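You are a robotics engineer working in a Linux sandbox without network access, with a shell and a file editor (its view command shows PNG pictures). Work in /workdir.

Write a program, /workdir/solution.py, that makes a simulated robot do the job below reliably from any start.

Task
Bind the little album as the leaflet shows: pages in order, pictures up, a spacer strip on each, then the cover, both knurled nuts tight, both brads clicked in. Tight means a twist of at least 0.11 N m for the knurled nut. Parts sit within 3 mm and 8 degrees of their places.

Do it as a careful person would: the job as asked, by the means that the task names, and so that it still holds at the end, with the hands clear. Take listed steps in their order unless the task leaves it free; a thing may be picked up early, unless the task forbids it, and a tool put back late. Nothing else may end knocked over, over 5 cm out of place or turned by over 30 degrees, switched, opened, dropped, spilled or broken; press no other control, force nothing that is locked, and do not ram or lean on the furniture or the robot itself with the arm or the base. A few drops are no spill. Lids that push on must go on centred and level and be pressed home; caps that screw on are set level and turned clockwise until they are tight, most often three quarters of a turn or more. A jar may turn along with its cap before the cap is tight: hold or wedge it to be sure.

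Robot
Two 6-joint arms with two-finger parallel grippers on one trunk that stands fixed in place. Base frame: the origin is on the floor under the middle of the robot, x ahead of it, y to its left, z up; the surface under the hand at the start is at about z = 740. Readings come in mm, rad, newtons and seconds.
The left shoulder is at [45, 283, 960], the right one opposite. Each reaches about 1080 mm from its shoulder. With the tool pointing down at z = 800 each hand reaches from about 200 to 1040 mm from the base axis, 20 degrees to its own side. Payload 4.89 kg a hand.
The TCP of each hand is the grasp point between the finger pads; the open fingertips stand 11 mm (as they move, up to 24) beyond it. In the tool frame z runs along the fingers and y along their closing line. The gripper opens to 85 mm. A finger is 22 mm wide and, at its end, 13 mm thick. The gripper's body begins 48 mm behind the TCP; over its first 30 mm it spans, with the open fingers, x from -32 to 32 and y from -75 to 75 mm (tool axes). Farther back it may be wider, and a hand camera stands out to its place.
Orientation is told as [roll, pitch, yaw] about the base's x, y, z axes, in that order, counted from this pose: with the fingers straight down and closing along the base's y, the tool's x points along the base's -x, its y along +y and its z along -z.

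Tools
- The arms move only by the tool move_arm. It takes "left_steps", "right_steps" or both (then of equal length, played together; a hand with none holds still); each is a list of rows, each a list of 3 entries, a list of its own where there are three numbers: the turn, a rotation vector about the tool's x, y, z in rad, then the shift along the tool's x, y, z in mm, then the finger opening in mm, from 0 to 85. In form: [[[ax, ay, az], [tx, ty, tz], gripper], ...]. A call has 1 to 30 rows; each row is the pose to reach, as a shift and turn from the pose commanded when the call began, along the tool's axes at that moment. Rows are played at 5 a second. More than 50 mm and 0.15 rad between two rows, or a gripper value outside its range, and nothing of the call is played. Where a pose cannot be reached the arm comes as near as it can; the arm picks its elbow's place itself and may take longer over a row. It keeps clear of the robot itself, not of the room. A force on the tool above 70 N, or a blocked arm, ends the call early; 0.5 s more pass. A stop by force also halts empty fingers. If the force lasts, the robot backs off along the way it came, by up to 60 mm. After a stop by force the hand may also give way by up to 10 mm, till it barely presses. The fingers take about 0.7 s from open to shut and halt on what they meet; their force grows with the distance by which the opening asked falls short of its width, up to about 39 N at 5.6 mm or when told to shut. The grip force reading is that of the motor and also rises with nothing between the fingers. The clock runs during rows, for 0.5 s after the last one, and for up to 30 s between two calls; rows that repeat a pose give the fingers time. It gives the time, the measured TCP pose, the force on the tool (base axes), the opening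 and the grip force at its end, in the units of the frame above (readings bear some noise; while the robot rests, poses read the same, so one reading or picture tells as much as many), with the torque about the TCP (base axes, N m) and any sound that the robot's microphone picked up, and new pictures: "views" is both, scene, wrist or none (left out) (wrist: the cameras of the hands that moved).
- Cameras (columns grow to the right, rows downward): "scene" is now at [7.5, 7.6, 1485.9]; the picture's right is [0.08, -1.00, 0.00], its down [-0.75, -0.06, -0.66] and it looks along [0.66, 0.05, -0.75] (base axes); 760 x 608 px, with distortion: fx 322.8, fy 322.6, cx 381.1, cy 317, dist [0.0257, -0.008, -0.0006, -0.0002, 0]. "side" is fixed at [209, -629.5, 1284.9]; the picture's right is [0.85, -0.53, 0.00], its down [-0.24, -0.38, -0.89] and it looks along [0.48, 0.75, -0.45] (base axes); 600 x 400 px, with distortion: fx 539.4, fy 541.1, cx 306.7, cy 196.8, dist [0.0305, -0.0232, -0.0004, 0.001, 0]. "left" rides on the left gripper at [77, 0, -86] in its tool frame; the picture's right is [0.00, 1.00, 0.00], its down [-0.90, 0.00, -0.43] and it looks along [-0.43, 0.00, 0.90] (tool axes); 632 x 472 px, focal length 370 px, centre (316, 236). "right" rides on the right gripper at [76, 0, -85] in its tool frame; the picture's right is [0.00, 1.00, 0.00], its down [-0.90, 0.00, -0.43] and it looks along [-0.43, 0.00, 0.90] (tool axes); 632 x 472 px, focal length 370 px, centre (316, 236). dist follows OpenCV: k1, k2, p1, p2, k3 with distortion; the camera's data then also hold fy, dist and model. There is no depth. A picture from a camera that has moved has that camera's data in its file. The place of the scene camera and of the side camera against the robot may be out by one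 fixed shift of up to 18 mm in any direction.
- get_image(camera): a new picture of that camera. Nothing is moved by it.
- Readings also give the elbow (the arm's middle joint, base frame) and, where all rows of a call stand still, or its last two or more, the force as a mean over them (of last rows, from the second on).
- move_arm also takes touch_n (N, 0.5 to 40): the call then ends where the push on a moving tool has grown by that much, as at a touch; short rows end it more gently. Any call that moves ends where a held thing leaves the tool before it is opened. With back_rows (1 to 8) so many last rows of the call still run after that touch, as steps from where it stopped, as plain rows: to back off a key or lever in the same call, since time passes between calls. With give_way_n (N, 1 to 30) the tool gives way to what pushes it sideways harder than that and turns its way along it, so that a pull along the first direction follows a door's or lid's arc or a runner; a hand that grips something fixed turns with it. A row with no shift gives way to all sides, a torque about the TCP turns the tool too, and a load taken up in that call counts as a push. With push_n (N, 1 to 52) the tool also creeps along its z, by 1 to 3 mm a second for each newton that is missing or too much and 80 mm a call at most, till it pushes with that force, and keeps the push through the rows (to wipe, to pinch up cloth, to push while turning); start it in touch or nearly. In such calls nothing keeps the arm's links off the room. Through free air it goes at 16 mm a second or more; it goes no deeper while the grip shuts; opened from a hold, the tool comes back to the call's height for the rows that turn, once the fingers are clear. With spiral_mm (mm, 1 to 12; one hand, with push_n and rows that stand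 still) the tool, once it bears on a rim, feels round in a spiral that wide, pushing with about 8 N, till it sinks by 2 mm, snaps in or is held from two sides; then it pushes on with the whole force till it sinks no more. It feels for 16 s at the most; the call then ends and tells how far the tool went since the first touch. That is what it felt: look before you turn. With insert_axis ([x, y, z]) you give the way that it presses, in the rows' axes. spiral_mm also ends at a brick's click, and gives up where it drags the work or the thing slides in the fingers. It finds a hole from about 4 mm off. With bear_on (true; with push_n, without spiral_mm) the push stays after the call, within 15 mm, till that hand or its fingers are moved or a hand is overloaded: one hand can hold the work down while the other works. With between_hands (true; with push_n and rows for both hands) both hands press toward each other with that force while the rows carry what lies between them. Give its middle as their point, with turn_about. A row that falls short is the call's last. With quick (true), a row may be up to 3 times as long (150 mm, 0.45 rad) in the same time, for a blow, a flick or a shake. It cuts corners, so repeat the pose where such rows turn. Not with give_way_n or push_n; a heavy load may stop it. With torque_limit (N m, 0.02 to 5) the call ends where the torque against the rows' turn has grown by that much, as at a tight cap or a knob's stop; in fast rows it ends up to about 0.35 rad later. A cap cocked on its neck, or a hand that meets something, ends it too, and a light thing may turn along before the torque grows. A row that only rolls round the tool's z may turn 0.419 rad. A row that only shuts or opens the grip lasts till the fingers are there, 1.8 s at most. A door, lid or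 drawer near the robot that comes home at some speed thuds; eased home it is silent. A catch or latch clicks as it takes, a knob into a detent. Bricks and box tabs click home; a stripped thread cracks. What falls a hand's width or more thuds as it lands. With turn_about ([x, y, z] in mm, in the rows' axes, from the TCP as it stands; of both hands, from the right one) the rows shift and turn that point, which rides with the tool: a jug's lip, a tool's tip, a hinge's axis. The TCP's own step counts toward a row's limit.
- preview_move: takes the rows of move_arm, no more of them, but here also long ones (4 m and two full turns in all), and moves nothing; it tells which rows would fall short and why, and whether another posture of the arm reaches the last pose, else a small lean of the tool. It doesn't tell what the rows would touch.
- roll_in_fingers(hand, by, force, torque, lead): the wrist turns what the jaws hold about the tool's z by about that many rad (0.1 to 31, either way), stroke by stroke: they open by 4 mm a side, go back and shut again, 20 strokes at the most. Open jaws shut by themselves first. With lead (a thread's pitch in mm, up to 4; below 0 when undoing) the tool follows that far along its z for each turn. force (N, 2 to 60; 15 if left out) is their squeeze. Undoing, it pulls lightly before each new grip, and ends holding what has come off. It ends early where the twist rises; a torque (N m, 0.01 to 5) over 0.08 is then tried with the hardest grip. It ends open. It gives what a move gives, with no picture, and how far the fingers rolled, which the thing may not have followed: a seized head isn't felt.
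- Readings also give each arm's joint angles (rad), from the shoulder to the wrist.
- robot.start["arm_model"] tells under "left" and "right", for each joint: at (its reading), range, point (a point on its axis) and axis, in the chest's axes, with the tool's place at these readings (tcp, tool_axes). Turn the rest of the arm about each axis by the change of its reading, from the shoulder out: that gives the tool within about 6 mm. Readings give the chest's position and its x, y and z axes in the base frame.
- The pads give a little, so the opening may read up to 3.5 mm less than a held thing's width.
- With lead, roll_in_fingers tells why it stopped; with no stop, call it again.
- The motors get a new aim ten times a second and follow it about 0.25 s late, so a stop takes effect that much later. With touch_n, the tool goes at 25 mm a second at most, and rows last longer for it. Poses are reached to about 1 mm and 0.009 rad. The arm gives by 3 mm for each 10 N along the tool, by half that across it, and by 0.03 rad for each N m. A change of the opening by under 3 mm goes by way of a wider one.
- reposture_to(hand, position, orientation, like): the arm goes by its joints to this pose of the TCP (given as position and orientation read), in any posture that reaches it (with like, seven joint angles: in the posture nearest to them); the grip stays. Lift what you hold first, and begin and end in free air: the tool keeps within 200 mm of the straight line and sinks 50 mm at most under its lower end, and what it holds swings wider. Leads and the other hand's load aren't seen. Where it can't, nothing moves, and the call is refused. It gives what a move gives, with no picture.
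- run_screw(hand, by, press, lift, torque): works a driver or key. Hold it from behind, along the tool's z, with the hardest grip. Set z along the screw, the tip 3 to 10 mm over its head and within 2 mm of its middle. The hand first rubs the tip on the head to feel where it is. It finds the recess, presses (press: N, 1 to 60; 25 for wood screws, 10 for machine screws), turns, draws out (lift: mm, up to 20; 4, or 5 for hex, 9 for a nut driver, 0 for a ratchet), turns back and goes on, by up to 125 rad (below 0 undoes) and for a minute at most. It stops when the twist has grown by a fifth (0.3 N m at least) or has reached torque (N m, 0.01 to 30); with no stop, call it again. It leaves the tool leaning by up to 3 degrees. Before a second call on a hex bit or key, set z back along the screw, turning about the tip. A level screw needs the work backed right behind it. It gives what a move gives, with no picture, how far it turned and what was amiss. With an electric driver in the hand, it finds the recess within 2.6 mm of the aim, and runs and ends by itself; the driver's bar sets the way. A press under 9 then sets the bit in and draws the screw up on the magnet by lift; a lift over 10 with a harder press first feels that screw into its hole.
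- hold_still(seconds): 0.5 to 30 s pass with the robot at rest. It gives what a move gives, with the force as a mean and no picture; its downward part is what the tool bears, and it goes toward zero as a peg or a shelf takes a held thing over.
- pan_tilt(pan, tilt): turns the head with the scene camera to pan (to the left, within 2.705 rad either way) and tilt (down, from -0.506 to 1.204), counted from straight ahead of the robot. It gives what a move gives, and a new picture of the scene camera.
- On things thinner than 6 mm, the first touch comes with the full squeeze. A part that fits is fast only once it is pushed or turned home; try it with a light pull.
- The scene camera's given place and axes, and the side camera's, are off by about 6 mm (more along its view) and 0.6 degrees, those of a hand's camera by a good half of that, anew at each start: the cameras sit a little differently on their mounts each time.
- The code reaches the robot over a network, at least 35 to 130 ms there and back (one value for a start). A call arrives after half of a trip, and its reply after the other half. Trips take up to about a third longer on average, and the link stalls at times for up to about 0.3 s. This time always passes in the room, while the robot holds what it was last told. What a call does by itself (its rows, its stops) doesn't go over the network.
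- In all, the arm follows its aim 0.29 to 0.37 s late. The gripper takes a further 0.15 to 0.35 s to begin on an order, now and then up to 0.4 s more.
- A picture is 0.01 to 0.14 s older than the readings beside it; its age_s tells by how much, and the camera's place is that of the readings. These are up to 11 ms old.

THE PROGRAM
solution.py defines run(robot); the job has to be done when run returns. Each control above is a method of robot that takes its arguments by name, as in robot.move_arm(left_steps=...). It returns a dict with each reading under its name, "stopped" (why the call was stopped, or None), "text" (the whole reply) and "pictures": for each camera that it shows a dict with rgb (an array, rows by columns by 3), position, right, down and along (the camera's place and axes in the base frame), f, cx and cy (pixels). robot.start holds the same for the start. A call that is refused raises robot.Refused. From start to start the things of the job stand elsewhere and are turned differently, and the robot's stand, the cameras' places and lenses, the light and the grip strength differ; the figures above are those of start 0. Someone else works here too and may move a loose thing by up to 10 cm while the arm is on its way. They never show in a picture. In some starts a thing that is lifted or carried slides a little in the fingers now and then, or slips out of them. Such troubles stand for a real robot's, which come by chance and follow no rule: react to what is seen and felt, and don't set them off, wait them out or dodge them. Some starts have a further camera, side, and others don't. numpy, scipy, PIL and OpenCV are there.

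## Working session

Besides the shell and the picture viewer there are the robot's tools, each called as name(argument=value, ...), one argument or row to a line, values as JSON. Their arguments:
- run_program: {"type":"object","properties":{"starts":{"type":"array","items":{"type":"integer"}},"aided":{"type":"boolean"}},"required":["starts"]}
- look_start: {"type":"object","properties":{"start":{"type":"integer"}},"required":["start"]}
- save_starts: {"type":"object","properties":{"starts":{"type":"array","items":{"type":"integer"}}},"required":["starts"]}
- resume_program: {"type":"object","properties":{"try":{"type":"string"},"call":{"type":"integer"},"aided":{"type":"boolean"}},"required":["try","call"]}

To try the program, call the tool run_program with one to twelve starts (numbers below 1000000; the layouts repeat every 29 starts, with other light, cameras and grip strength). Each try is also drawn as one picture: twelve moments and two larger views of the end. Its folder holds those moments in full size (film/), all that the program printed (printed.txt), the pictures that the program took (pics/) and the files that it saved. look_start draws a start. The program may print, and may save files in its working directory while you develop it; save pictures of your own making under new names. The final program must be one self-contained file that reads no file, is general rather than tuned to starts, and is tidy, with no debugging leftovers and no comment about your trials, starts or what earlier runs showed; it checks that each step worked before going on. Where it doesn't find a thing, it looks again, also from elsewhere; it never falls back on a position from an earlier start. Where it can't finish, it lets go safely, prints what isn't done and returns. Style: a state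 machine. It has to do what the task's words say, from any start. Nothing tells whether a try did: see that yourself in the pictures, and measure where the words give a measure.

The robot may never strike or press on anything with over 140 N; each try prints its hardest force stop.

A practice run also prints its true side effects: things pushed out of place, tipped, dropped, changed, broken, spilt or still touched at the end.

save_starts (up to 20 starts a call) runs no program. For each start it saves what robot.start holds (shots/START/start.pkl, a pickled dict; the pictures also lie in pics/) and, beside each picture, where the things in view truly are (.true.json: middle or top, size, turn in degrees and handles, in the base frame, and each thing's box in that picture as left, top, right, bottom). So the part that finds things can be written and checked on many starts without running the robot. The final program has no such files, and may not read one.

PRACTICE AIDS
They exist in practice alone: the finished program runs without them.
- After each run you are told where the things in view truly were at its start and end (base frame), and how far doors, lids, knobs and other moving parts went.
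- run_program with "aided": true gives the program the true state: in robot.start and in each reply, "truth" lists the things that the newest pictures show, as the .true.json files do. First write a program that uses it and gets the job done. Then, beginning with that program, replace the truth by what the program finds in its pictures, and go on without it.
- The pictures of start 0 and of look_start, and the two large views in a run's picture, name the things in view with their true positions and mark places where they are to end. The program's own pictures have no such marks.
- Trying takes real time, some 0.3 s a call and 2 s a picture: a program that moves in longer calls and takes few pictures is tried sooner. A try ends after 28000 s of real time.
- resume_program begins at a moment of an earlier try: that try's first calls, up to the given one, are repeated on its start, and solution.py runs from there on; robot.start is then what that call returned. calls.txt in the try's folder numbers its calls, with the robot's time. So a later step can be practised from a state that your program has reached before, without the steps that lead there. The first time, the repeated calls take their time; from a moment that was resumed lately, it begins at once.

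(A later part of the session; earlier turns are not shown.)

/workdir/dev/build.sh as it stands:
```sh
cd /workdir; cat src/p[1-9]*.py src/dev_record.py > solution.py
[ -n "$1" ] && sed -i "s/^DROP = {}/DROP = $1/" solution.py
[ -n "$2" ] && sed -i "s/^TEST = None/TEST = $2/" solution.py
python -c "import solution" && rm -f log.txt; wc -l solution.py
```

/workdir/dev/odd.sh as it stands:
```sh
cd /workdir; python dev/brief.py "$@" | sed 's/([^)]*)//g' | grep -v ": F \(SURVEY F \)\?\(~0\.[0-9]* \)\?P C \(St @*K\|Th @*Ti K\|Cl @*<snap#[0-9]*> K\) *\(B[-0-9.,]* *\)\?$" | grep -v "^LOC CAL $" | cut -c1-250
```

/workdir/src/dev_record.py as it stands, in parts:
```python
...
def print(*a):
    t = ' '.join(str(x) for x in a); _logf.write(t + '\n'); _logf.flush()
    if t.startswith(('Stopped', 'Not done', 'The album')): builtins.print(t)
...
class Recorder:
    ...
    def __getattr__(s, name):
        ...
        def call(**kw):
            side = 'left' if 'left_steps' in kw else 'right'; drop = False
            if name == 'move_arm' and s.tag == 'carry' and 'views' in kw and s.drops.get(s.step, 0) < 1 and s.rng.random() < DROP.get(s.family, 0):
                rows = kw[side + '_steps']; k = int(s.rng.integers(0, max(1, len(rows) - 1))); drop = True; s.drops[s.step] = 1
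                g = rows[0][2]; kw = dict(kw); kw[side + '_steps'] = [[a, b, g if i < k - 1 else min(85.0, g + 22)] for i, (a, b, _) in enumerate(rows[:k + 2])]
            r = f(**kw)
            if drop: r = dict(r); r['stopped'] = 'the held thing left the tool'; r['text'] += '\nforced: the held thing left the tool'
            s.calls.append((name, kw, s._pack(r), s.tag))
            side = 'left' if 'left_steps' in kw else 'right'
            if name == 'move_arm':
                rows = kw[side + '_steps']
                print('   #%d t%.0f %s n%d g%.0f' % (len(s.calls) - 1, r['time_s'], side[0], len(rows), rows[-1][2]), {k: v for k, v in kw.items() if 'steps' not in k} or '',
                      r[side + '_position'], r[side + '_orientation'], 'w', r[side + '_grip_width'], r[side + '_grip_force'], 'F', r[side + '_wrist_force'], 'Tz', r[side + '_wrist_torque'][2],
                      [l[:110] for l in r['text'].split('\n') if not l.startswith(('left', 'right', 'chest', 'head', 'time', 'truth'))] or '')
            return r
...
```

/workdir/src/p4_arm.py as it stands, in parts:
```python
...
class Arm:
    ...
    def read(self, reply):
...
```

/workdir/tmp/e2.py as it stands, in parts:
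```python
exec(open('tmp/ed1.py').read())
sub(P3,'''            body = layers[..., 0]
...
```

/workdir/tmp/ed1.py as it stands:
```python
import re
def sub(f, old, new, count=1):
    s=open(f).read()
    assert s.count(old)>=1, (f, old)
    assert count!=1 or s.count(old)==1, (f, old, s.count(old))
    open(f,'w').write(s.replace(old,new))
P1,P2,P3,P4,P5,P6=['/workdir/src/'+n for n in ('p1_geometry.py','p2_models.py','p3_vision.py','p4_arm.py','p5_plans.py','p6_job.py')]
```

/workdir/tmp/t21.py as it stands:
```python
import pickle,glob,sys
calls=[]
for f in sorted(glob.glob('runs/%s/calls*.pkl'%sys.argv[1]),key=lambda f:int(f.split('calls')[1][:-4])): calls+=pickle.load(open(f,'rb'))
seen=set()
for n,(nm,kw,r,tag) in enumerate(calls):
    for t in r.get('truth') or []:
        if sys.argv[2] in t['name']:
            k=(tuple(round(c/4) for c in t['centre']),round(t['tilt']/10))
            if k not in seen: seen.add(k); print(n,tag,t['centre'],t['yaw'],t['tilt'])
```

```bash
cd /workdir; rm -rf dev/bak2; mkdir dev/bak2; cp src/*.py dev/bak2; sh dev/odd.sh $(cd runs; ls -d 025_*); grep -h "stroke" -B1 runs/025_start34/log.txt | cut -c1-260 | head -40
```

```text
== 025_start34
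#83 spacer: F ~0.90 P ASIDE F P C St K  
#215 spacer: F ~0.24 P ASIDE F P C St K  
#432 daisy: FIN The album is bound. cpu 94.82298525899999 
== 025_start46
#87 spacer: F ~0.09 P ASIDE F P C St @K  
#142 spacer: F ~0.63 P ASIDE F P C St K  
#454 daisy: FIN The album is bound. cpu 96.97844126700001 
== 025_start49
#127 spacer: F ~0.11 P ASIDE F P C St K  
#233 front: F P C LOST#243 F ~0.29 ~0.29 P C St @K B-0.2,1.1  
#436 daisy: FIN The album is bound. cpu 94.951197506 
== 025_start54
#126 spacer: F ~0.15 P ASIDE F P C St @K  
#444 daisy: FIN The album is bound. cpu 89.658355743 
== 025_start57
#79 spacer: F P ASIDE F P C St K  
#197 spacer: F ~0.27 P ASIDE F P C St K  
#403 daisy: FIN The album is bound. cpu 94.419868634 
== 025_start82
#48 spacer: F P ASIDE F P C St @K  
#85 yellow: F P F P C St @@K  
#113 spacer: F ~0.09 P ASIDE F P C St K  
#144 blue: F P C ASIDE F P C St K  
#180 spacer: F ~0.88 P ASIDE F P C St LOST#203 K  
#269 spacer: F ~0.24 P ASIDE F P C St @K B-0.7,-2.0  
#498 daisy: FIN The album is bound. cpu 106.23308337 
== 025_start84
#75 spacer: F P ASIDE F P C St K  
#194 spacer: F P ASIDE F P C St K  
#239 knurle: F SURVEY F P ASIDE F P C Th Ti K  
#318 knurle: F P ASIDE F P C Th Ti K  
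#394 daisy: F P ASIDE F P C Cl <snap#418> K  
#425 daisy: F P ASIDE F P C Cl <snap#448> K  
#455 daisy: FIN The album is bound. cpu 114.211245072 
== 025_start85
#47 spacer: F ~0.13 P F P C St K  
#90 spacer: F ~0.88 P ASIDE F P C St @K  
#189 spacer: F ~0.20 P ASIDE F P C St @K  
#242 spacer: F ~0.29 P ASIDE F P C St @K B1.1,-0.0  
#293 knurle: F SURVEY F P ASIDE F ~0.24 F P ASIDE F P C Th @Ti K  
#471 daisy: F ~0.60 P ASIDE F ~0.51 P C Cl <snap#496> K  
#504 daisy: FIN The album is bound. cpu 128.509729509 
   #292 t664 r n15 g14 {'torque_limit': 0.07} [753.4, -30.9, 823.3] [0.0, -0.005, -2.506] w 21.1 14.7 F [1.0, 0.1, 0.3] Tz 0.03 
 * stroke 0 -2.850
--
   #296 t675 r n15 g14 {'torque_limit': 0.07} [752.8, -30.9, 822.8] [0.0, -0.004, -2.506] w 21.0 15.3 F [0.2, -0.1, -0.2] Tz 0.03 
 * stroke 0 -2.850
--
   #300 t685 r n15 g14 {'torque_limit': 0.07} [752.5, -31.4, 823.3] [-0.002, 0.002, -2.506] w 21.7 17.6 F [0.1, 0.6, 0.3] Tz 0.02 
 * stroke 0 -2.848
--
   #306 t698 r n15 g14 {'torque_limit': 0.07} [753.3, -31.3, 823.6] [-0.002, 0.002, -2.512] w 21.1 17.9 F [0.1, -0.6, 2.7] Tz 0.03 
 * stroke 0 -2.854
--
   #311 t709 r n15 g14 {'torque_limit': 0.07} [753.2, -31.6, 822.9] [0.002, 0.0, -2.506] w 21.4 17.7 F [-0.1, 0.5, -0.1] Tz 0.04 
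 * stroke 0 -2.849
--
   #317 t722 r n15 g14 {'torque_limit': 0.07} [752.3, -31.1, 823.4] [0.0, -0.002, -2.506] w 21.4 17.4 F [-0.7, 0.2, -0.2] Tz 0.06 
 * stroke 0 -2.849
--
   #321 t732 r n15 g14 {'torque_limit': 0.07} [752.5, -31.1, 823.0] [0.002, 0.0, 0.558] w 21.6 18.5 F [0.0, -0.6, -0.4] Tz -0.05 ['stopped in row 8 (right hand): the torque grew by the amount asked; the commanded pose is now the measured one']
 * stroke 1 0.215
--
   #326 t742 r n25 g0 {'torque_limit': 0.22} [752.8, -31.2, 823.4] [0.002, 0.0, 0.599] w 21.7 25.6 F [-0.2, 0.4, 0.1] Tz -0.06 ['stopped in row 14 (right hand): the torque grew by the amount asked; the commanded pose is now the measured on']
 * stroke 2 0.257
--
   #330 t749 r n25 g0 {'torque_limit': 0.21845} [753.1, -31.2, 824.2] [0.004, 0.0, 1.11] w 21.8 25.3 F [0.5, -0.3, 0.4] Tz -0.02 ['stopped in row 5 (right hand): the torque grew by the amount asked; the commanded pose is now the measured one']
 * stroke 3 0.768
--
   #354 t798 r n15 g14 {'torque_limit': 0.07} [753.9, 41.1, 822.9] [-0.002, -0.002, -2.426] w 21.1 15.6 F [-0.4, 0.5, -1.2] Tz 0.02 
 * stroke 0 -2.852
--
   #358 t808 r n15 g14 {'torque_limit': 0.07} [753.0, 41.3, 822.7] [0.0, -0.002, -2.425] w 21.3 15.4 F [-0.8, -0.7, 0.3] Tz 0.03 
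 * stroke 0 -2.852
--
   #363 t820 r n15 g14 {'torque_limit': 0.07} [753.4, 41.0, 822.9] [0.0, -0.002, -2.422] w 22.4 21.3 F [-0.1, 0.9, -0.4] Tz 0.01 
 * stroke 0 -2.848
--
   #368 t831 r n15 g14 {'torque_limit': 0.07} [753.6, 40.3, 823.8] [0.0, -0.002, -2.426] w 23.2 22.2 F [-0.6, -0.2, -0.2] Tz 0.01 
 * stroke 0 -2.851
--
   #372 t842 r n15 g14 {'torque_limit': 0.07} [752.6, 41.1, 822.6] [-0.002, -0.002, -2.426] w 22.5 20.4 F [-1.3, -1.6, 0.0] Tz 0.02 
```

View /workdir/runs/025_start57/film.png

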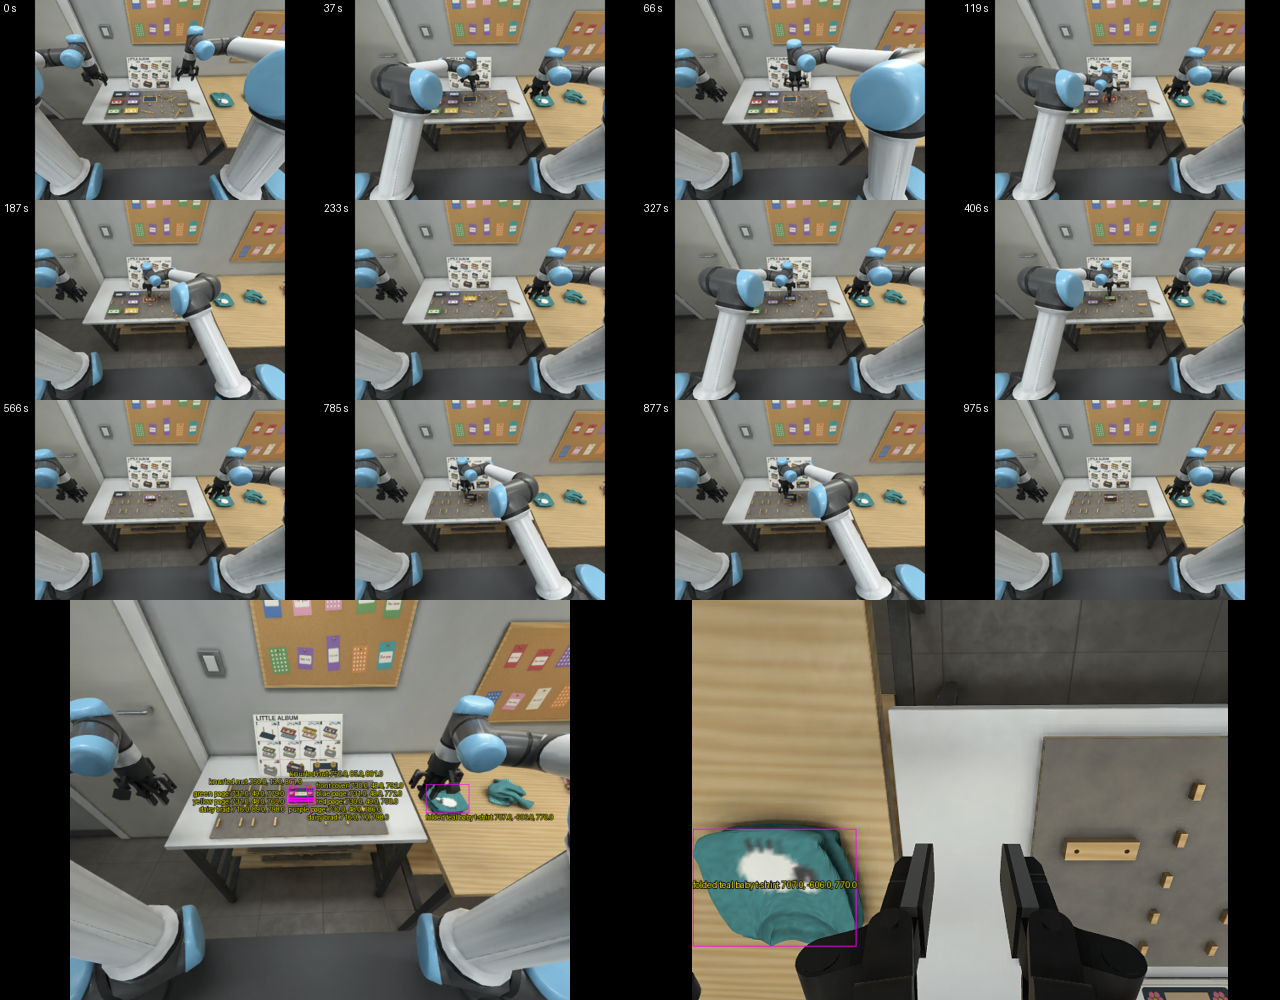

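```bash
cd /workdir && python dev/brief.py 025_start57 025_start46 025_start82 | sed 's/([^)]*)//g' | cut -c1-200; for r in 025_start57 025_start46; do python tmp/t21.py $r "album project board" | head -20; done
```

```text
== 025_start57
LOC CAL 
#18 red: F SURVEY F P C St K  
#44 spacer: F P C St @K B-2.2,-2.3  
#63 yellow: F P C St K  
#79 spacer: F P ASIDE F P C St K  
#108 blue: F P C St K  
#125 spacer: F P C St K  
#141 green: F P C St @K  
#160 spacer: F P C St @K B0.4,-1.4  
#179 purple: F P C St K  
#197 spacer: F ~0.27 P ASIDE F P C St K  
#225 front: F P C St K  
#244 knurle: F SURVEY F P C Th Ti K  
#308 knurle: F P C Th @Ti K B-0.4,-2.7  
#368 daisy: F P C Cl @<snap#377> K B-0.4,-2.9  
#384 daisy: F P C Cl <snap#396> K  
#403 daisy: FIN The album is bound. cpu 94.419868634 
== 025_start46
LOC CAL 
#18 red: F SURVEY F P C St @K  
#45 spacer: F P C St @K  
#67 yellow: F P C St @K  
#87 spacer: F ~0.09 P ASIDE F P C St @K  
#118 blue: F P C St @@K  
#142 spacer: F ~0.63 P ASIDE F P C St K  
#174 green: F P C St @K B-3.1,-0.3  
#192 spacer: F P C St K  
#211 purple: F P C St K  
#231 spacer: F P C St @K  
#254 front: F P C St @K B-0.7,0.2  
#275 knurle: F SURVEY F P C Th @Ti K B-1.2,-0.1  
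#349 knurle: F P C Th @Ti K  
#417 daisy: F P C Cl @<snap#430> K  
#437 daisy: F P C Cl <snap#447> K  
#454 daisy: FIN The album is bound. cpu 96.97844126700001 
== 025_start82
LOC CAL 
#18 red: F SURVEY F P C St K  
#48 spacer: F P ASIDE F P C St @K  
#85 yellow: F P F P C St @@K  
#113 spacer: F ~0.09 P ASIDE F P C St K  
#144 blue: F P C ASIDE F P C St K  
#180 spacer: F ~0.88 P ASIDE F P C St LOST#203 K  
#210 green: F P C St @K  
#230 spacer: F P C St @K B-1.5,0.7  
#250 purple: F P C St @K  
#269 spacer: F ~0.24 P ASIDE F P C St @K B-0.7,-2.0  
#301 front: F P C St @@@K B1.4,-1.0  
#329 knurle: F SURVEY F P C Th Ti K  
#399 knurle: F P C Th Ti K  
#462 daisy: F ~0.52 P C Cl <snap#472> K  
#479 daisy: F P C Cl <snap#491> K  
#498 daisy: FIN The album is bound. cpu 106.23308337 
0  [693.0, 55.0, 750.0] -90.0 0
64 find [691.0, 53.0, 750.0] -90.0 0
370 pick [691.0, 49.0, 750.0] -90.0 0
0  [643.0, -95.0, 750.0] -90.0 0
213 find [640.0, -95.0, 750.0] -90.0 0
```

```bash
cd /workdir && python - <<'E'
import glob,re
for f in sorted(glob.glob('runs/*/log.txt')):
    L=open(f).read().split('\n'); state=''; t_grip=None; prev=None
    for i,l in enumerate(L):
        if l and l[0].isupper(): state=l
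        if l.startswith('   #'):
            if 'left the tool' in l and 'forced' not in l:
                print(f[5:16],state,'|',prev[:70].strip(),'|',l[:75].strip(),'|',re.search(r"\['.*",l).group(0)[:60], 'THUD' if 'thud' in l else '')
            prev=l
E
```

```text
016_start65 PICK spacer strip #67 | #70 t193 r n2 g28  [543.7, -48.8, 774.9] [0.0, 0.002, 1.08] w 28.2 | #71 t195 r n1 g8  [543.6, -48.9, 777.1] [0.002, 0.0, 1.08] w 7.2 0.1 F [ | ['stopped in row 1 (right hand): the held thing left the too 
016_start66 STACK red page #38 | #40 t132 l n16 g48 {'touch_n': 4} [832.4, 104.7, 820.8] [-0.014, 0. | #41 t135 l n5 g48 {'push_n': 6, 'spiral_mm': 3} [832.5, 104.8, 809.1] [- | ['the left tool went since the first touch: [-0.1, -0.2, -8. 
017_start66 CARRY green page #229 | #229 t556 l n2 g48  [694.9, 401.3, 793.1] [-0.002, -0.007, 1.569] w | #230 t558 l n10 g48 {'views': 'wrist'} [781.2, 213.4, 829.9] [0.003, -0. | ['stopped in row 8 (left hand): the held thing left the tool 
017_start79 CARRY purple page #188 | #188 t500 l n3 g48  [600.5, 105.2, 807.3] [0.002, 0.0, -1.569] w 56 | #189 t502 l n6 g48 {'views': 'wrist'} [631.8, -39.7, 833.7] [-0.002, 0.0 | ['stopped in row 6 (left hand): the held thing left the tool 
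017_start79 FIND front cover #272 | #271 t686 l n7 g28 {'views': 'wrist'} [704.2, 183.2, 980.4] [-0.003 | #272 t690 l n13 g28 {'views': 'wrist'} [703.7, 183.1, 979.9] [-0.004, 0. | ['heard: thud', 'stopped in row 1 (left hand): the held thin THUD
017_start79 SET_ASIDE front cover #293 | #293 t752 l n2 g0  [663.5, 166.7, 801.1] [-0.263, 0.001, -0.002] w | #294 t755 l n14 g0  [522.9, -30.4, 817.4] [0.0, 0.0, 1.039] w 0.5 0.5 F | ['stopped in row 12 (left hand): the held thing left the too 
018_start30 SET_ASIDE daisy brad #453 | #453 t1035 r n6 g0  [972.3, -222.4, 851.2] [-0.11, -0.393, 0.017] w | #454 t1037 r n6 g0  [893.7, -246.4, 801.3] [-0.009, -0.751, 0.005] w 0.0 | ['stopped in row 6 (right hand): the held thing left the too 
018_start51 STACK spacer strip #138 | #137 t348 r n2 g8  [853.6, 38.3, 840.4] [0.007, -0.105, 1.558] w 15 | #138 t350 r n14 g8 {'touch_n': 4} [854.8, 38.4, 825.6] [0.007, -0.105, 1 | ['stopped in row 7 (right hand): the held thing left the too 
020_start33 CARRY red page #33 | #33 t109 l n2 g48  [600.9, 200.4, 794.2] [-0.002, -0.002, -1.569] w | #34 t110 l n9 g48 {'views': 'wrist'} [612.4, 109.3, 800.3] [-0.003, 0.00 | ['stopped in row 5 (left hand): the held thing left the tool 
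020_start33 CARRY spacer strip #271 | #271 t669 r n2 g8  [681.7, -402.8, 796.7] [0.0, 0.0, -0.316] w 16.1 | #272 t670 r n15 g8 {'views': 'wrist'} [679.0, -359.1, 795.5] [-0.002, 0. | ['stopped in row 4 (right hand): the held thing left the too 
020_start33 CARRY front cover #301 | #303 t736 l n2 g48  [631.2, -94.5, 833.5] [0.002, -0.003, -1.567] w | #304 t737 l n2 g48  [631.1, -94.5, 833.1] [0.0, -0.003, -1.567] w 51.1 0 | ['stopped in row 1 (left hand): the held thing left the tool 
021_start35 CARRY purple page #323 | #323 t777 r n3 g48  [671.0, 114.0, 836.8] [0.018, 0.101, 1.625] w 5 | #324 t779 r n5 g48 {'views': 'wrist'} [682.4, 71.4, 836.0] [0.0, 0.098, | ['stopped in row 5 (right hand): the held thing left the too 
021_start35 CARRY knurled nut #499 | #499 t1151 r n3 g14  [620.3, 7.2, 818.1] [-0.007, -0.001, 0.056] w | #500 t1152 r n4 g14 {'views': 'wrist'} [701.8, 19.8, 842.2] [-0.002, -0. | ['stopped in row 4 (right hand): the held thing left the too 
023_start35 STACK spacer strip #98 | #98 t260 r n16 g8 {'touch_n': 4} [703.2, 55.1, 821.4] [-0.002, 0.00 | #99 t264 r n5 g8 {'push_n': 6, 'spiral_mm': 3} [703.0, 55.2, 792.8] [-0. | ['the right tool went since the first touch: [-1.1, 0.2, -0. 
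023_start35 CARRY knurled nut #251 | #251 t593 r n3 g14  [614.0, -13.1, 817.3] [-0.002, 0.002, 0.009] w | #252 t594 r n4 g14 {'views': 'wrist'} [625.8, -7.4, 827.5] [-0.002, 0.0, | ['stopped in row 2 (right hand): the held thing left the too 
023_start35 CARRY knurled nut #260 | #259 t612 r n1 g14  [614.4, -5.8, 776.1] [-0.002, 0.002, 0.009] w 2 | #260 t614 r n3 g14  [614.4, -5.9, 817.0] [0.0, -0.002, 0.009] w 14.5 0.0 | ['stopped in row 3 (right hand): the held thing left the too 
023_start39 CARRY red page #36 | #36 t114 l n2 g48  [702.8, 299.8, 793.2] [0.005, 0.006, 1.576] w 55 | #37 t116 l n9 g48 {'views': 'wrist'} [718.8, 140.4, 831.9] [0.0, 0.002, | ['stopped in row 6 (left hand): the held thing left the tool 
023_start39 CARRY spacer strip #149 | #149 t383 r n2 g8  [827.2, -354.0, 797.0] [-0.003, 0.004, -0.721] w | #150 t386 r n11 g8 {'views': 'wrist'} [752.9, -4.4, 839.6] [-0.002, -0.0 | ['stopped in row 11 (right hand): the held thing left the to 
025_start49 CARRY front cover #242 | #242 t586 l n2 g48  [804.6, 298.8, 793.2] [0.0, -0.005, 1.581] w 56 | #243 t588 l n9 g48 {'views': 'wrist'} [763.0, 126.1, 833.0] [0.002, -0.0 | ['stopped in row 7 (left hand): the held thing left the tool 
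025_start82 STACK spacer strip #203 | #202 t494 r n2 g8  [852.7, -95.0, 839.9] [-0.003, 0.0, 1.574] w 15. | #203 t498 r n14 g8 {'touch_n': 4} [852.9, -95.4, 801.0] [-0.002, 0.0, 1. | ['stopped in row 14 (right hand): the held thing left the to 
```

```bash
cd /workdir && python - <<'E'
exec(open('tmp/ed1.py').read())
sub('src/dev_record.py',"k = int(s.rng.integers(0, max(1, len(rows) - 1)))","k = int(s.rng.integers(max(0, len(rows) - 4), max(1, len(rows))))")
E
sh dev/build.sh "{'page':0.3,'strip':0.3,'nut':0.5,'brad':0.5}"
```

```text
1786 solution.py
```

run_program(
  starts=[60,61,64,68,71,72,78,86],
  aided=true,
)

```text
start 60: the program ran to its end; ended at 1354 s after 561 calls; force stops 0; side effects: none; picture: runs/026_start60/film.png
truly, at the start (base frame, mm): red page middle [801.0, 300.0, 761.0], turned -90.0 degrees; spacer strip middle [679.0, -15.0, 751.0], turned 6.0 degrees; yellow page middle [698.0, 157.0, 761.0], turned -90.0 degrees; spacer strip middle [918.0, -373.0, 749.0], turned 125.0 degrees; blue page middle [904.0, 157.0, 761.0], turned -90.0 degrees; spacer strip middle [774.0, -204.0, 758.0], turned 14.0 degrees; green page middle [698.0, 300.0, 761.0], turned -90.0 degrees; spacer strip middle [791.0, -397.0, 742.0], turned 19.0 degrees; purple page middle [801.0, 157.0, 761.0], turned -90.0 degrees; spacer strip middle [632.0, -91.0, 751.0], turned 65.0 degrees; front cover middle [904.0, 300.0, 761.0], turned -90.0 degrees; knurled nut middle [629.0, -374.0, 746.0], turned -166.0 degrees; knurled nut middle [934.0, -130.0, 755.0], turned -50.0 degrees; daisy brad middle [923.0, -236.0, 757.0], turned -46.0 degrees; daisy brad middle [882.0, -224.0, 757.0], turned -35.0 degrees; album project board middle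 [793.0, 5.0, 750.0], turned -90.0 degrees
truly, at the end (base frame, mm): red page middle [831.0, 4.0, 758.0], turned -91.0 degrees; spacer strip middle [851.0, 3.0, 760.0], turned 89.0 degrees; yellow page middle [830.0, 3.0, 765.0], turned -90.0 degrees; spacer strip middle [851.0, 2.0, 781.0], turned 90.0 degrees; blue page middle [830.0, 4.0, 772.0], turned -91.0 degrees; spacer strip middle [850.0, 3.0, 767.0], turned 90.0 degrees; green page middle [831.0, 3.0, 779.0], turned -90.0 degrees; spacer strip middle [851.0, 2.0, 788.0], turned 89.0 degrees; purple page middle [830.0, 3.0, 786.0], turned -90.0 degrees; spacer strip middle [850.0, 3.0, 774.0], turned 90.0 degrees; front cover middle [831.0, 3.0, 793.0], turned -90.0 degrees; knurled nut middle [851.0, 39.0, 801.0], turned -43.0 degrees; knurled nut middle [851.0, -33.0, 801.0], turned -62.0 degrees; daisy brad middle [817.0, 44.0, 798.0], turned -31.0 degrees; daisy brad middle [817.0, -38.0, 798.0], turned -30.0 degrees; folded teal baby t-shirt middle [807.0, -656.0, 770.0], turned -89.0 degrees
The album is bound.

start 61: the program ran to its end; ended at 1101 s after 462 calls; force stops 0; side effects: none; picture: runs/026_start61/film.png
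truly, at the start (base frame, mm): red page middle [701.0, 350.0, 761.0], turned -90.0 degrees; spacer strip middle [607.0, -334.0, 747.0], turned 148.0 degrees; yellow page middle [598.0, 207.0, 761.0], turned -90.0 degrees; spacer strip middle [675.0, -121.0, 751.0], turned -116.0 degrees; blue page middle [804.0, 207.0, 761.0], turned -90.0 degrees; spacer strip middle [835.0, -50.0, 751.0], turned -99.0 degrees; green page middle [598.0, 350.0, 761.0], turned -90.0 degrees; spacer strip middle [569.0, 85.0, 751.0], turned -123.0 degrees; purple page middle [701.0, 207.0, 761.0], turned -90.0 degrees; spacer strip middle [829.0, -214.0, 751.0], turned -135.0 degrees; front cover middle [804.0, 350.0, 761.0], turned -90.0 degrees; knurled nut middle [574.0, -220.0, 755.0], turned 160.0 degrees; knurled nut middle [824.0, -279.0, 755.0], turned -68.0 degrees; daisy brad middle [521.0, -180.0, 748.0], turned -146.0 degrees; daisy brad middle [656.0, 26.0, 757.0], turned 50.0 degrees; album project board middle [693.0, 55.0, 750.0], turned -90.0 degrees
truly, at the end (base frame, mm): red page middle [733.0, 52.0, 758.0], turned -90.0 degrees; spacer strip middle [753.0, 51.0, 788.0], turned -90.0 degrees; yellow page middle [733.0, 51.0, 765.0], turned -90.0 degrees; spacer strip middle [753.0, 52.0, 774.0], turned -90.0 degrees; blue page middle [732.0, 51.0, 772.0], turned -90.0 degrees; spacer strip middle [754.0, 52.0, 760.0], turned -90.0 degrees; green page middle [733.0, 52.0, 779.0], turned -90.0 degrees; spacer strip middle [752.0, 52.0, 767.0], turned -90.0 degrees; purple page middle [733.0, 51.0, 786.0], turned -91.0 degrees; spacer strip middle [752.0, 52.0, 781.0], turned -90.0 degrees; front cover middle [733.0, 51.0, 793.0], turned -90.0 degrees; knurled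 nut middle [753.0, 88.0, 801.0], turned 77.0 degrees; knurled nut middle [753.0, 16.0, 801.0], turned -87.0 degrees; daisy brad middle [719.0, 10.0, 798.0], turned -91.0 degrees; daisy brad middle [719.0, 92.0, 798.0], turned 29.0 degrees; folded teal baby t-shirt middle [707.0, -606.0, 770.0], turned -89.0 degrees
The album is bound.

start 64: the program ran to its end; ended at 1323 s after 576 calls; force stops 0; side effects: none; picture: runs/026_start64/film.png
truly, at the start (base frame, mm): red page middle [651.0, 350.0, 761.0], turned -90.0 degrees; spacer strip middle [685.0, -187.0, 751.0], turned -1.0 degrees; yellow page middle [548.0, 207.0, 761.0], turned -90.0 degrees; spacer strip middle [648.0, -95.0, 751.0], turned 160.0 degrees; blue page middle [754.0, 207.0, 761.0], turned -90.0 degrees; spacer strip middle [507.0, -232.0, 751.0], turned 54.0 degrees; green page middle [548.0, 350.0, 761.0], turned -90.0 degrees; spacer strip middle [753.0, -267.0, 751.0], turned -85.0 degrees; purple page middle [651.0, 207.0, 761.0], turned -90.0 degrees; spacer strip middle [731.0, -164.0, 751.0], turned 167.0 degrees; front cover middle [754.0, 350.0, 761.0], turned -90.0 degrees; knurled nut middle [543.0, 55.0, 755.0], turned -165.0 degrees; knurled nut middle [615.0, -14.0, 755.0], turned 116.0 degrees; daisy brad middle [570.0, 105.0, 757.0], turned -70.0 degrees; daisy brad middle [460.0, -94.0, 748.0], turned -95.0 degrees; album project board middle [643.0, 55.0, 750.0], turned -90.0 degrees
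truly, at the end (base frame, mm): red page middle [683.0, 54.0, 758.0], turned -91.0 degrees; spacer strip middle [703.0, 55.0, 774.0], turned 89.0 degrees; yellow page middle [682.0, 55.0, 765.0], turned -91.0 degrees; spacer strip middle [703.0, 55.0, 760.0], turned 89.0 degrees; blue page middle [684.0, 55.0, 772.0], turned -90.0 degrees; spacer strip middle [703.0, 54.0, 788.0], turned 89.0 degrees; green page middle [683.0, 55.0, 779.0], turned -91.0 degrees; spacer strip middle [702.0, 55.0, 781.0], turned -90.0 degrees; purple page middle [682.0, 55.0, 786.0], turned -90.0 degrees; spacer strip middle [704.0, 55.0, 767.0], turned 89.0 degrees; front cover middle [683.0, 55.0, 793.0], turned -91.0 degrees; knurled nut middle [703.0, 91.0, 801.0], turned 150.0 degrees; knurled nut middle [703.0, 19.0, 801.0], turned 10.0 degrees; daisy brad middle [670.0, 96.0, 798.0], turned -92.0 degrees; daisy brad middle [669.0, 15.0, 798.0], turned -90.0 degrees; folded teal baby t-shirt middle [657.0, -606.0, 770.0], turned -89.0 degrees
The album is bound.

start 68: the program ran to its end; ended at 745 s after 307 calls; force stops 0; side effects: none; picture: runs/026_start68/film.png
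truly, at the start (base frame, mm): red page middle [701.0, 300.0, 761.0], turned -90.0 degrees; spacer strip middle [553.0, -330.0, 751.0], turned -109.0 degrees; yellow page middle [598.0, 157.0, 761.0], turned -90.0 degrees; spacer strip middle [844.0, -263.0, 751.0], turned 31.0 degrees; blue page middle [804.0, 157.0, 761.0], turned -90.0 degrees; spacer strip middle [727.0, -376.0, 749.0], turned 87.0 degrees; green page middle [598.0, 300.0, 761.0], turned -90.0 degrees; spacer strip middle [829.0, -352.0, 751.0], turned -42.0 degrees; purple page middle [701.0, 157.0, 761.0], turned -90.0 degrees; spacer strip middle [756.0, -302.0, 751.0], turned -90.0 degrees; front cover middle [804.0, 300.0, 761.0], turned -90.0 degrees; knurled nut middle [547.0, 11.0, 755.0], turned -26.0 degrees; knurled nut middle [650.0, -373.0, 746.0], turned 23.0 degrees; daisy brad middle [856.0, -71.0, 757.0], turned -10.0 degrees; daisy brad middle [533.0, -172.0, 757.0], turned 79.0 degrees; album project board middle [693.0, 5.0, 750.0], turned -90.0 degrees
truly, at the end (base frame, mm): red page middle [733.0, 5.0, 758.0], turned -90.0 degrees; spacer strip middle [554.0, -330.0, 751.0], turned -109.0 degrees; yellow page middle [734.0, 5.0, 765.0], turned -91.0 degrees; spacer strip middle [754.0, 5.0, 760.0], turned 89.0 degrees; blue page middle [734.0, 4.0, 772.0], turned -89.0 degrees; spacer strip middle [745.0, -23.0, 788.0], turned 85.0 degrees; green page middle [733.0, 4.0, 779.0], turned -91.0 degrees; spacer strip middle [753.0, 4.0, 773.0], turned -91.0 degrees; purple page middle [702.0, 156.0, 761.0], turned -90.0 degrees; spacer strip middle [753.0, 4.0, 767.0], turned -91.0 degrees; front cover middle [805.0, 299.0, 761.0], turned -90.0 degrees; knurled nut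 middle [548.0, 11.0, 755.0], turned -26.0 degrees; knurled nut middle [650.0, -373.0, 746.0], turned 23.0 degrees; daisy brad middle [857.0, -72.0, 757.0], turned -10.0 degrees; daisy brad middle [534.0, -172.0, 757.0], turned 78.0 degrees; folded teal baby t-shirt middle [707.0, -656.0, 770.0], turned -89.0 degrees
Stopped in PLAN: the spacer strip could not be put in its place
Not done: spacer strip, purple page, spacer strip, front cover, knurled nut, knurled nut, daisy brad, daisy brad

start 71: the program ran to its end; ended at 1366 s after 577 calls; force stops 0; side effects: none; picture: runs/026_start71/film.png
truly, at the start (base frame, mm): red page middle [701.0, 400.0, 761.0], turned -90.0 degrees; spacer strip middle [556.0, -9.0, 751.0], turned -73.0 degrees; yellow page middle [598.0, 257.0, 761.0], turned -90.0 degrees; spacer strip middle [609.0, -233.0, 751.0], turned -109.0 degrees; blue page middle [804.0, 257.0, 761.0], turned -90.0 degrees; spacer strip middle [722.0, -76.0, 751.0], turned 178.0 degrees; green page middle [598.0, 400.0, 761.0], turned -90.0 degrees; spacer strip middle [826.0, -209.0, 751.0], turned -98.0 degrees; purple page middle [701.0, 257.0, 761.0], turned -90.0 degrees; spacer strip middle [727.0, -294.0, 747.0], turned -51.0 degrees; front cover middle [804.0, 400.0, 761.0], turned -90.0 degrees; knurled nut middle [665.0, 47.0, 755.0], turned 135.0 degrees; knurled nut middle [582.0, -316.0, 746.0], turned -178.0 degrees; daisy brad middle [850.0, 103.0, 757.0], turned -144.0 degrees; daisy brad middle [613.0, 62.0, 757.0], turned -124.0 degrees; album project board middle [693.0, 105.0, 750.0], turned -90.0 degrees
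truly, at the end (base frame, mm): red page middle [733.0, 108.0, 758.0], turned -90.0 degrees; spacer strip middle [753.0, 108.0, 767.0], turned -89.0 degrees; yellow page middle [733.0, 107.0, 765.0], turned -90.0 degrees; spacer strip middle [753.0, 108.0, 781.0], turned -89.0 degrees; blue page middle [734.0, 107.0, 772.0], turned -90.0 degrees; spacer strip middle [753.0, 107.0, 760.0], turned -90.0 degrees; green page middle [732.0, 107.0, 779.0], turned -89.0 degrees; spacer strip middle [752.0, 108.0, 774.0], turned -90.0 degrees; purple page middle [733.0, 107.0, 786.0], turned -90.0 degrees; spacer strip middle [752.0, 107.0, 788.0], turned 90.0 degrees; front cover middle [733.0, 107.0, 793.0], turned -90.0 degrees; knurled nut middle [753.0, 71.0, 801.0], turned 79.0 degrees; knurled nut middle [753.0, 143.0, 801.0], turned 60.0 degrees; daisy brad middle [719.0, 148.0, 798.0], turned -151.0 degrees; daisy brad middle [719.0, 66.0, 798.0], turned -90.0 degrees; folded teal baby t-shirt middle [707.0, -556.0, 770.0], turned -89.0 degrees
The album is bound.

start 72: the program ran to its end; ended at 1376 s after 587 calls; force stops 0; side effects: none; picture: runs/026_start72/film.png
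truly, at the start (base frame, mm): red page middle [651.0, 200.0, 761.0], turned -90.0 degrees; spacer strip middle [493.0, 46.0, 751.0], turned 96.0 degrees; yellow page middle [548.0, 57.0, 761.0], turned -90.0 degrees; spacer strip middle [487.0, -145.0, 751.0], turned 76.0 degrees; blue page middle [754.0, 57.0, 761.0], turned -90.0 degrees; spacer strip middle [606.0, -267.0, 756.0], turned -43.0 degrees; green page middle [548.0, 200.0, 761.0], turned -90.0 degrees; spacer strip middle [543.0, -33.0, 751.0], turned 1.0 degrees; purple page middle [651.0, 57.0, 761.0], turned -90.0 degrees; spacer strip middle [745.0, -151.0, 751.0], turned -101.0 degrees; front cover middle [754.0, 200.0, 761.0], turned -90.0 degrees; knurled nut middle [790.0, -28.0, 755.0], turned -49.0 degrees; knurled nut middle [563.0, -442.0, 755.0], turned 156.0 degrees; daisy brad middle [658.0, -377.0, 757.0], turned -5.0 degrees; daisy brad middle [534.0, -126.0, 757.0], turned -175.0 degrees; album project board middle [643.0, -95.0, 750.0], turned -90.0 degrees
truly, at the end (base frame, mm): red page middle [684.0, -97.0, 758.0], turned -90.0 degrees; spacer strip middle [703.0, -97.0, 787.0], turned 90.0 degrees; yellow page middle [684.0, -98.0, 765.0], turned -90.0 degrees; spacer strip middle [704.0, -98.0, 781.0], turned 90.0 degrees; blue page middle [683.0, -97.0, 772.0], turned -89.0 degrees; spacer strip middle [703.0, -97.0, 774.0], turned -90.0 degrees; green page middle [684.0, -97.0, 779.0], turned -90.0 degrees; spacer strip middle [704.0, -98.0, 767.0], turned -89.0 degrees; purple page middle [684.0, -97.0, 786.0], turned -89.0 degrees; spacer strip middle [703.0, -97.0, 760.0], turned -89.0 degrees; front cover middle [684.0, -98.0, 792.0], turned -90.0 degrees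; knurled nut middle [704.0, -61.0, 801.0], turned -152.0 degrees; knurled nut middle [704.0, -133.0, 801.0], turned 91.0 degrees; daisy brad middle [670.0, -57.0, 798.0], turned -90.0 degrees; daisy brad middle [670.0, -139.0, 798.0], turned -151.0 degrees; folded teal baby t-shirt middle [657.0, -756.0, 770.0], turned -89.0 degrees
The album is bound.

start 78: the program ran to its end; ended at 1538 s after 658 calls; force stops 0; side effects: none; picture: runs/026_start78/film.png
truly, at the start (base frame, mm): red page middle [701.0, 300.0, 761.0], turned -90.0 degrees; spacer strip middle [594.0, -213.0, 758.0], turned -81.0 degrees; yellow page middle [598.0, 157.0, 761.0], turned -90.0 degrees; spacer strip middle [816.0, -196.0, 760.0], turned -72.0 degrees; blue page middle [804.0, 157.0, 761.0], turned -90.0 degrees; spacer strip middle [804.0, -350.0, 751.0], turned -68.0 degrees; green page middle [598.0, 300.0, 761.0], turned -90.0 degrees; spacer strip middle [533.0, -238.0, 751.0], turned 109.0 degrees; purple page middle [701.0, 157.0, 761.0], turned -90.0 degrees; spacer strip middle [532.0, -77.0, 751.0], turned 65.0 degrees; front cover middle [804.0, 300.0, 761.0], turned -90.0 degrees; knurled nut middle [617.0, -336.0, 755.0], turned -68.0 degrees; knurled nut middle [570.0, -328.0, 755.0], turned 45.0 degrees; daisy brad middle [833.0, -66.0, 757.0], turned -156.0 degrees; daisy brad middle [676.0, -106.0, 757.0], turned -154.0 degrees; album project board middle [693.0, 5.0, 750.0], turned -90.0 degrees
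truly, at the end (base frame, mm): red page middle [732.0, 5.0, 758.0], turned -91.0 degrees; spacer strip middle [751.0, 4.0, 774.0], turned -90.0 degrees; yellow page middle [731.0, 5.0, 765.0], turned -90.0 degrees; spacer strip middle [751.0, 5.0, 767.0], turned -90.0 degrees; blue page middle [732.0, 5.0, 772.0], turned -91.0 degrees; spacer strip middle [751.0, 4.0, 788.0], turned -91.0 degrees; green page middle [732.0, 5.0, 779.0], turned -90.0 degrees; spacer strip middle [751.0, 5.0, 781.0], turned 89.0 degrees; purple page middle [731.0, 5.0, 786.0], turned -91.0 degrees; spacer strip middle [751.0, 5.0, 760.0], turned 89.0 degrees; front cover middle [732.0, 5.0, 793.0], turned -91.0 degrees; knurled nut middle [752.0, 41.0, 801.0], turned -119.0 degrees; knurled nut middle [751.0, -31.0, 801.0], turned 6.0 degrees; daisy brad middle [717.0, -36.0, 798.0], turned -29.0 degrees; daisy brad middle [718.0, 46.0, 798.0], turned 149.0 degrees; folded teal baby t-shirt middle [707.0, -656.0, 770.0], turned -89.0 degrees
The album is bound.

start 86: the program ran to its end; ended at 1402 s after 585 calls; force stops 0; side effects: none; picture: runs/026_start86/film.png
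truly, at the start (base frame, mm): red page middle [701.0, 350.0, 761.0], turned -90.0 degrees; spacer strip middle [726.0, -148.0, 751.0], turned 119.0 degrees; yellow page middle [598.0, 207.0, 761.0], turned -90.0 degrees; spacer strip middle [694.0, -347.0, 747.0], turned -118.0 degrees; blue page middle [804.0, 207.0, 761.0], turned -90.0 degrees; spacer strip middle [827.0, -257.0, 751.0], turned 84.0 degrees; green page middle [598.0, 350.0, 761.0], turned -90.0 degrees; spacer strip middle [560.0, -178.0, 751.0], turned -34.0 degrees; purple page middle [701.0, 207.0, 761.0], turned -90.0 degrees; spacer strip middle [585.0, 73.0, 751.0], turned 75.0 degrees; front cover middle [804.0, 350.0, 761.0], turned -90.0 degrees; knurled nut middle [739.0, -91.0, 755.0], turned 88.0 degrees; knurled nut middle [574.0, -212.0, 755.0], turned -47.0 degrees; daisy brad middle [662.0, 54.0, 757.0], turned -130.0 degrees; daisy brad middle [770.0, -33.0, 757.0], turned 112.0 degrees; album project board middle [693.0, 55.0, 750.0], turned -90.0 degrees
truly, at the end (base frame, mm): red page middle [732.0, 54.0, 758.0], turned -90.0 degrees; spacer strip middle [752.0, 55.0, 767.0], turned 90.0 degrees; yellow page middle [732.0, 56.0, 765.0], turned -91.0 degrees; spacer strip middle [753.0, 54.0, 788.0], turned -90.0 degrees; blue page middle [733.0, 54.0, 772.0], turned -90.0 degrees; spacer strip middle [753.0, 54.0, 781.0], turned 90.0 degrees; green page middle [733.0, 54.0, 779.0], turned -90.0 degrees; spacer strip middle [753.0, 54.0, 774.0], turned -90.0 degrees; purple page middle [733.0, 54.0, 786.0], turned -90.0 degrees; spacer strip middle [752.0, 55.0, 760.0], turned 91.0 degrees; front cover middle [733.0, 55.0, 792.0], turned -91.0 degrees; knurled nut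 middle [753.0, 19.0, 801.0], turned -4.0 degrees; knurled nut middle [753.0, 91.0, 801.0], turned -78.0 degrees; daisy brad middle [719.0, 97.0, 798.0], turned -152.0 degrees; daisy brad middle [643.0, 34.0, 757.0], turned -29.0 degrees; folded teal baby t-shirt middle [707.0, -606.0, 770.0], turned -89.0 degrees
Stopped in SURVEY: no daisy brad was found
Not done: daisy brad
```

```bash
cd /workdir; sh dev/odd.sh $(cd runs; ls -d 026_*) | cut -c1-330
```

```text
== 026_start60
#69 yellow: F P C LOST#78 K  F ~0.22 ~0.23 P C St @@K  
#109 spacer: F ~0.38 P F P C LOST#123 K  F ~0.20 ~0.18 P ASIDE F P C St @K  
#204 green: F P C LOST#213 K  F ~0.41 ~0.43 P C St @K  
#246 spacer: F ~0.25 P ASIDE F P C St @K  
#338 knurle: F SURVEY F P ASIDE F P C Th Ti K  
#426 knurle: F P ASIDE F P C LOST#449 F P C Th Ti K  
#561 daisy: FIN The album is bound. cpu 135.44563462699998 
== 026_start61
#130 green: F P C LOST#137 K  F ~0.21 ~0.21 P C St @K  
#199 spacer: F ~0.34 P ASIDE F P C St K  
#226 front: F P C LOST#234 K  F ~0.14 ~0.12 P C St K  
#389 daisy: F ~0.64 P C LOST#396 F ~0.53 ~0.54 P C Cl @<snap#412> K B-0.1,-3.4  
#419 daisy: F ~0.25 F ~0.48 F SURVEY F ~0.24 F ~0.32 F ~0.37 P C LOST#443 F ~0.54 ~0.57 P C Cl <snap#455> K  
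#462 daisy: FIN The album is bound. cpu 132.45591082299998 
== 026_start64
#18 red: F SURVEY F P C LOST#34 K  F P F P C LOST#60 K  F ~0.02 P C St @@K  
#88 spacer: F P F P C St K  
#108 yellow: F P C LOST#118 K  F ~0.30 ~0.28 P C St K  
#146 spacer: F P ASIDE F P C LOST#168 K  F P F P C LOST#196 K  F DRAG F P C St K  
#245 spacer: F P C LOST#253 K  F P C St K  
#340 spacer: F P C LOST#348 K  F ~0.63 ~0.58 P ASIDE F P C St @K  
#576 daisy: FIN The album is bound. cpu 156.717331578 
== 026_start68
#18 red: F SURVEY F P C LOST#34 K  F ~0.12 ~0.10 P C St K  
#164 green: F P C LOST#174 K  F P C St K  
#201 spacer: F ~0.17 P ASIDE F P C LOST#223 K  F ~0.20 K  F ~0.39 K  F ~0.45 K  F ~0.41 K  F ~1.09 K  F ~0.43 K  F ~0.47 K  F ~0.62 K  F ~0.29 K B0.6,-0.6  F ~0.29 K  F ~0.30 K  F ~0.32 K  F ~0.13 Stopped in PLAN: the spacer strip could not be put in
== 026_start71
#66 yellow: F P C LOST#76 K  F ~0.32 ~0.31 P C St K  
#104 spacer: F P C LOST#115 K  F P C St K  
#237 spacer: F ~0.29 P ASIDE F P C LOST#259 K  F F F SURVEY F ~0.45 P ASIDE F P C St @K  
#396 knurle: F P C LOST#403 F F SURVEY F F SURVEY F P F P ASIDE F P F P F P ASIDE F ~1.46 P ASIDE F P C Th @Ti K B0.1,1.3  
#577 daisy: FIN The album is bound. cpu 152.249725955 
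== 026_start72
#50 spacer: F P F P C St @K  
#100 spacer: F P C LOST#111 K  F ~0.04 P ASIDE F P C LOST#139 K  F P C St @K  
#167 blue: F P C LOST#177 K  F ~0.77 P C St @K B0.4,-1.2  
#203 spacer: F ~0.10 P ASIDE F P C LOST#222 K  F P C St @K  
#315 spacer: F P C LOST#323 K  F P ASIDE F P C St @K B-0.7,0.4  
#388 knurle: F SURVEY F P C LOST#405 F ~0.35 P C Th Ti K B-0.8,0.5  
#556 daisy: F P C LOST#566 F ~0.46 P C Cl @<snap#580> K  
#587 daisy: FIN The album is bound. cpu 132.95450395 
== 026_start78
#46 spacer: F P C LOST#53 K  F ~0.43 P ASIDE F P C St @K  
#93 yellow: F P C LOST#104 K  F ~0.41 ~0.39 P F ~0.39 P C St K  
#141 spacer: F P C LOST#147 K  F P C St @K  
#171 blue: F P C LOST#181 K  F F SURVEY F ~0.58 P C St @K B-2.2,1.1  
#214 spacer: F F ~0.11 P ASIDE F P C St @K  
#348 knurle: F SURVEY F P C LOST#363 F ~1.48 F P C Th Ti K  
#431 knurle: F SURVEY F P C LOST#447 F P C Th @Ti K  
#514 daisy: F ~0.53 P C LOST#521 F P F ~0.54 ~0.53 P ASIDE F ~0.53 P C Cl <snap#559> K  
#566 daisy: F SURVEY F ~2.95 P ASIDE F ~1.54 P ASIDE F ~2.91 P ASIDE F ~1.50 P ASIDE F ~0.52 P C LOST#634 F ~0.52 P C Cl <snap#651> K  
#658 daisy: FIN The album is bound. cpu 187.751449176 
== 026_start86
#77 spacer: F P ASIDE F P C LOST#97 K  F ~1.05 ~1.05 P ASIDE F P C St @K  
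#135 blue: F P C LOST#144 K  F F SURVEY F ~0.69 P C St @K  
#255 spacer: F ~0.28 P ASIDE F P C St K  
#305 knurle: F SURVEY F P C LOST#321 F P C Th Ti K  
#384 knurle: F P C LOST#390 F P C Th Ti K  
#469 daisy: F ~0.59 P C LOST#477 F ~1.51 ~1.51 P ASIDE F ~1.58 P ASIDE F ~0.50 F SURVEY F F SURVEY F ~0.39 P F ~0.75 F SURVEY F P C ASIDE F ~0.46 P C Cl @@ASIDE F F SURVEY F SURVEY Stopped in SURVEY: no daisy brad was found GIVEUP cpu 172.77618132700
```

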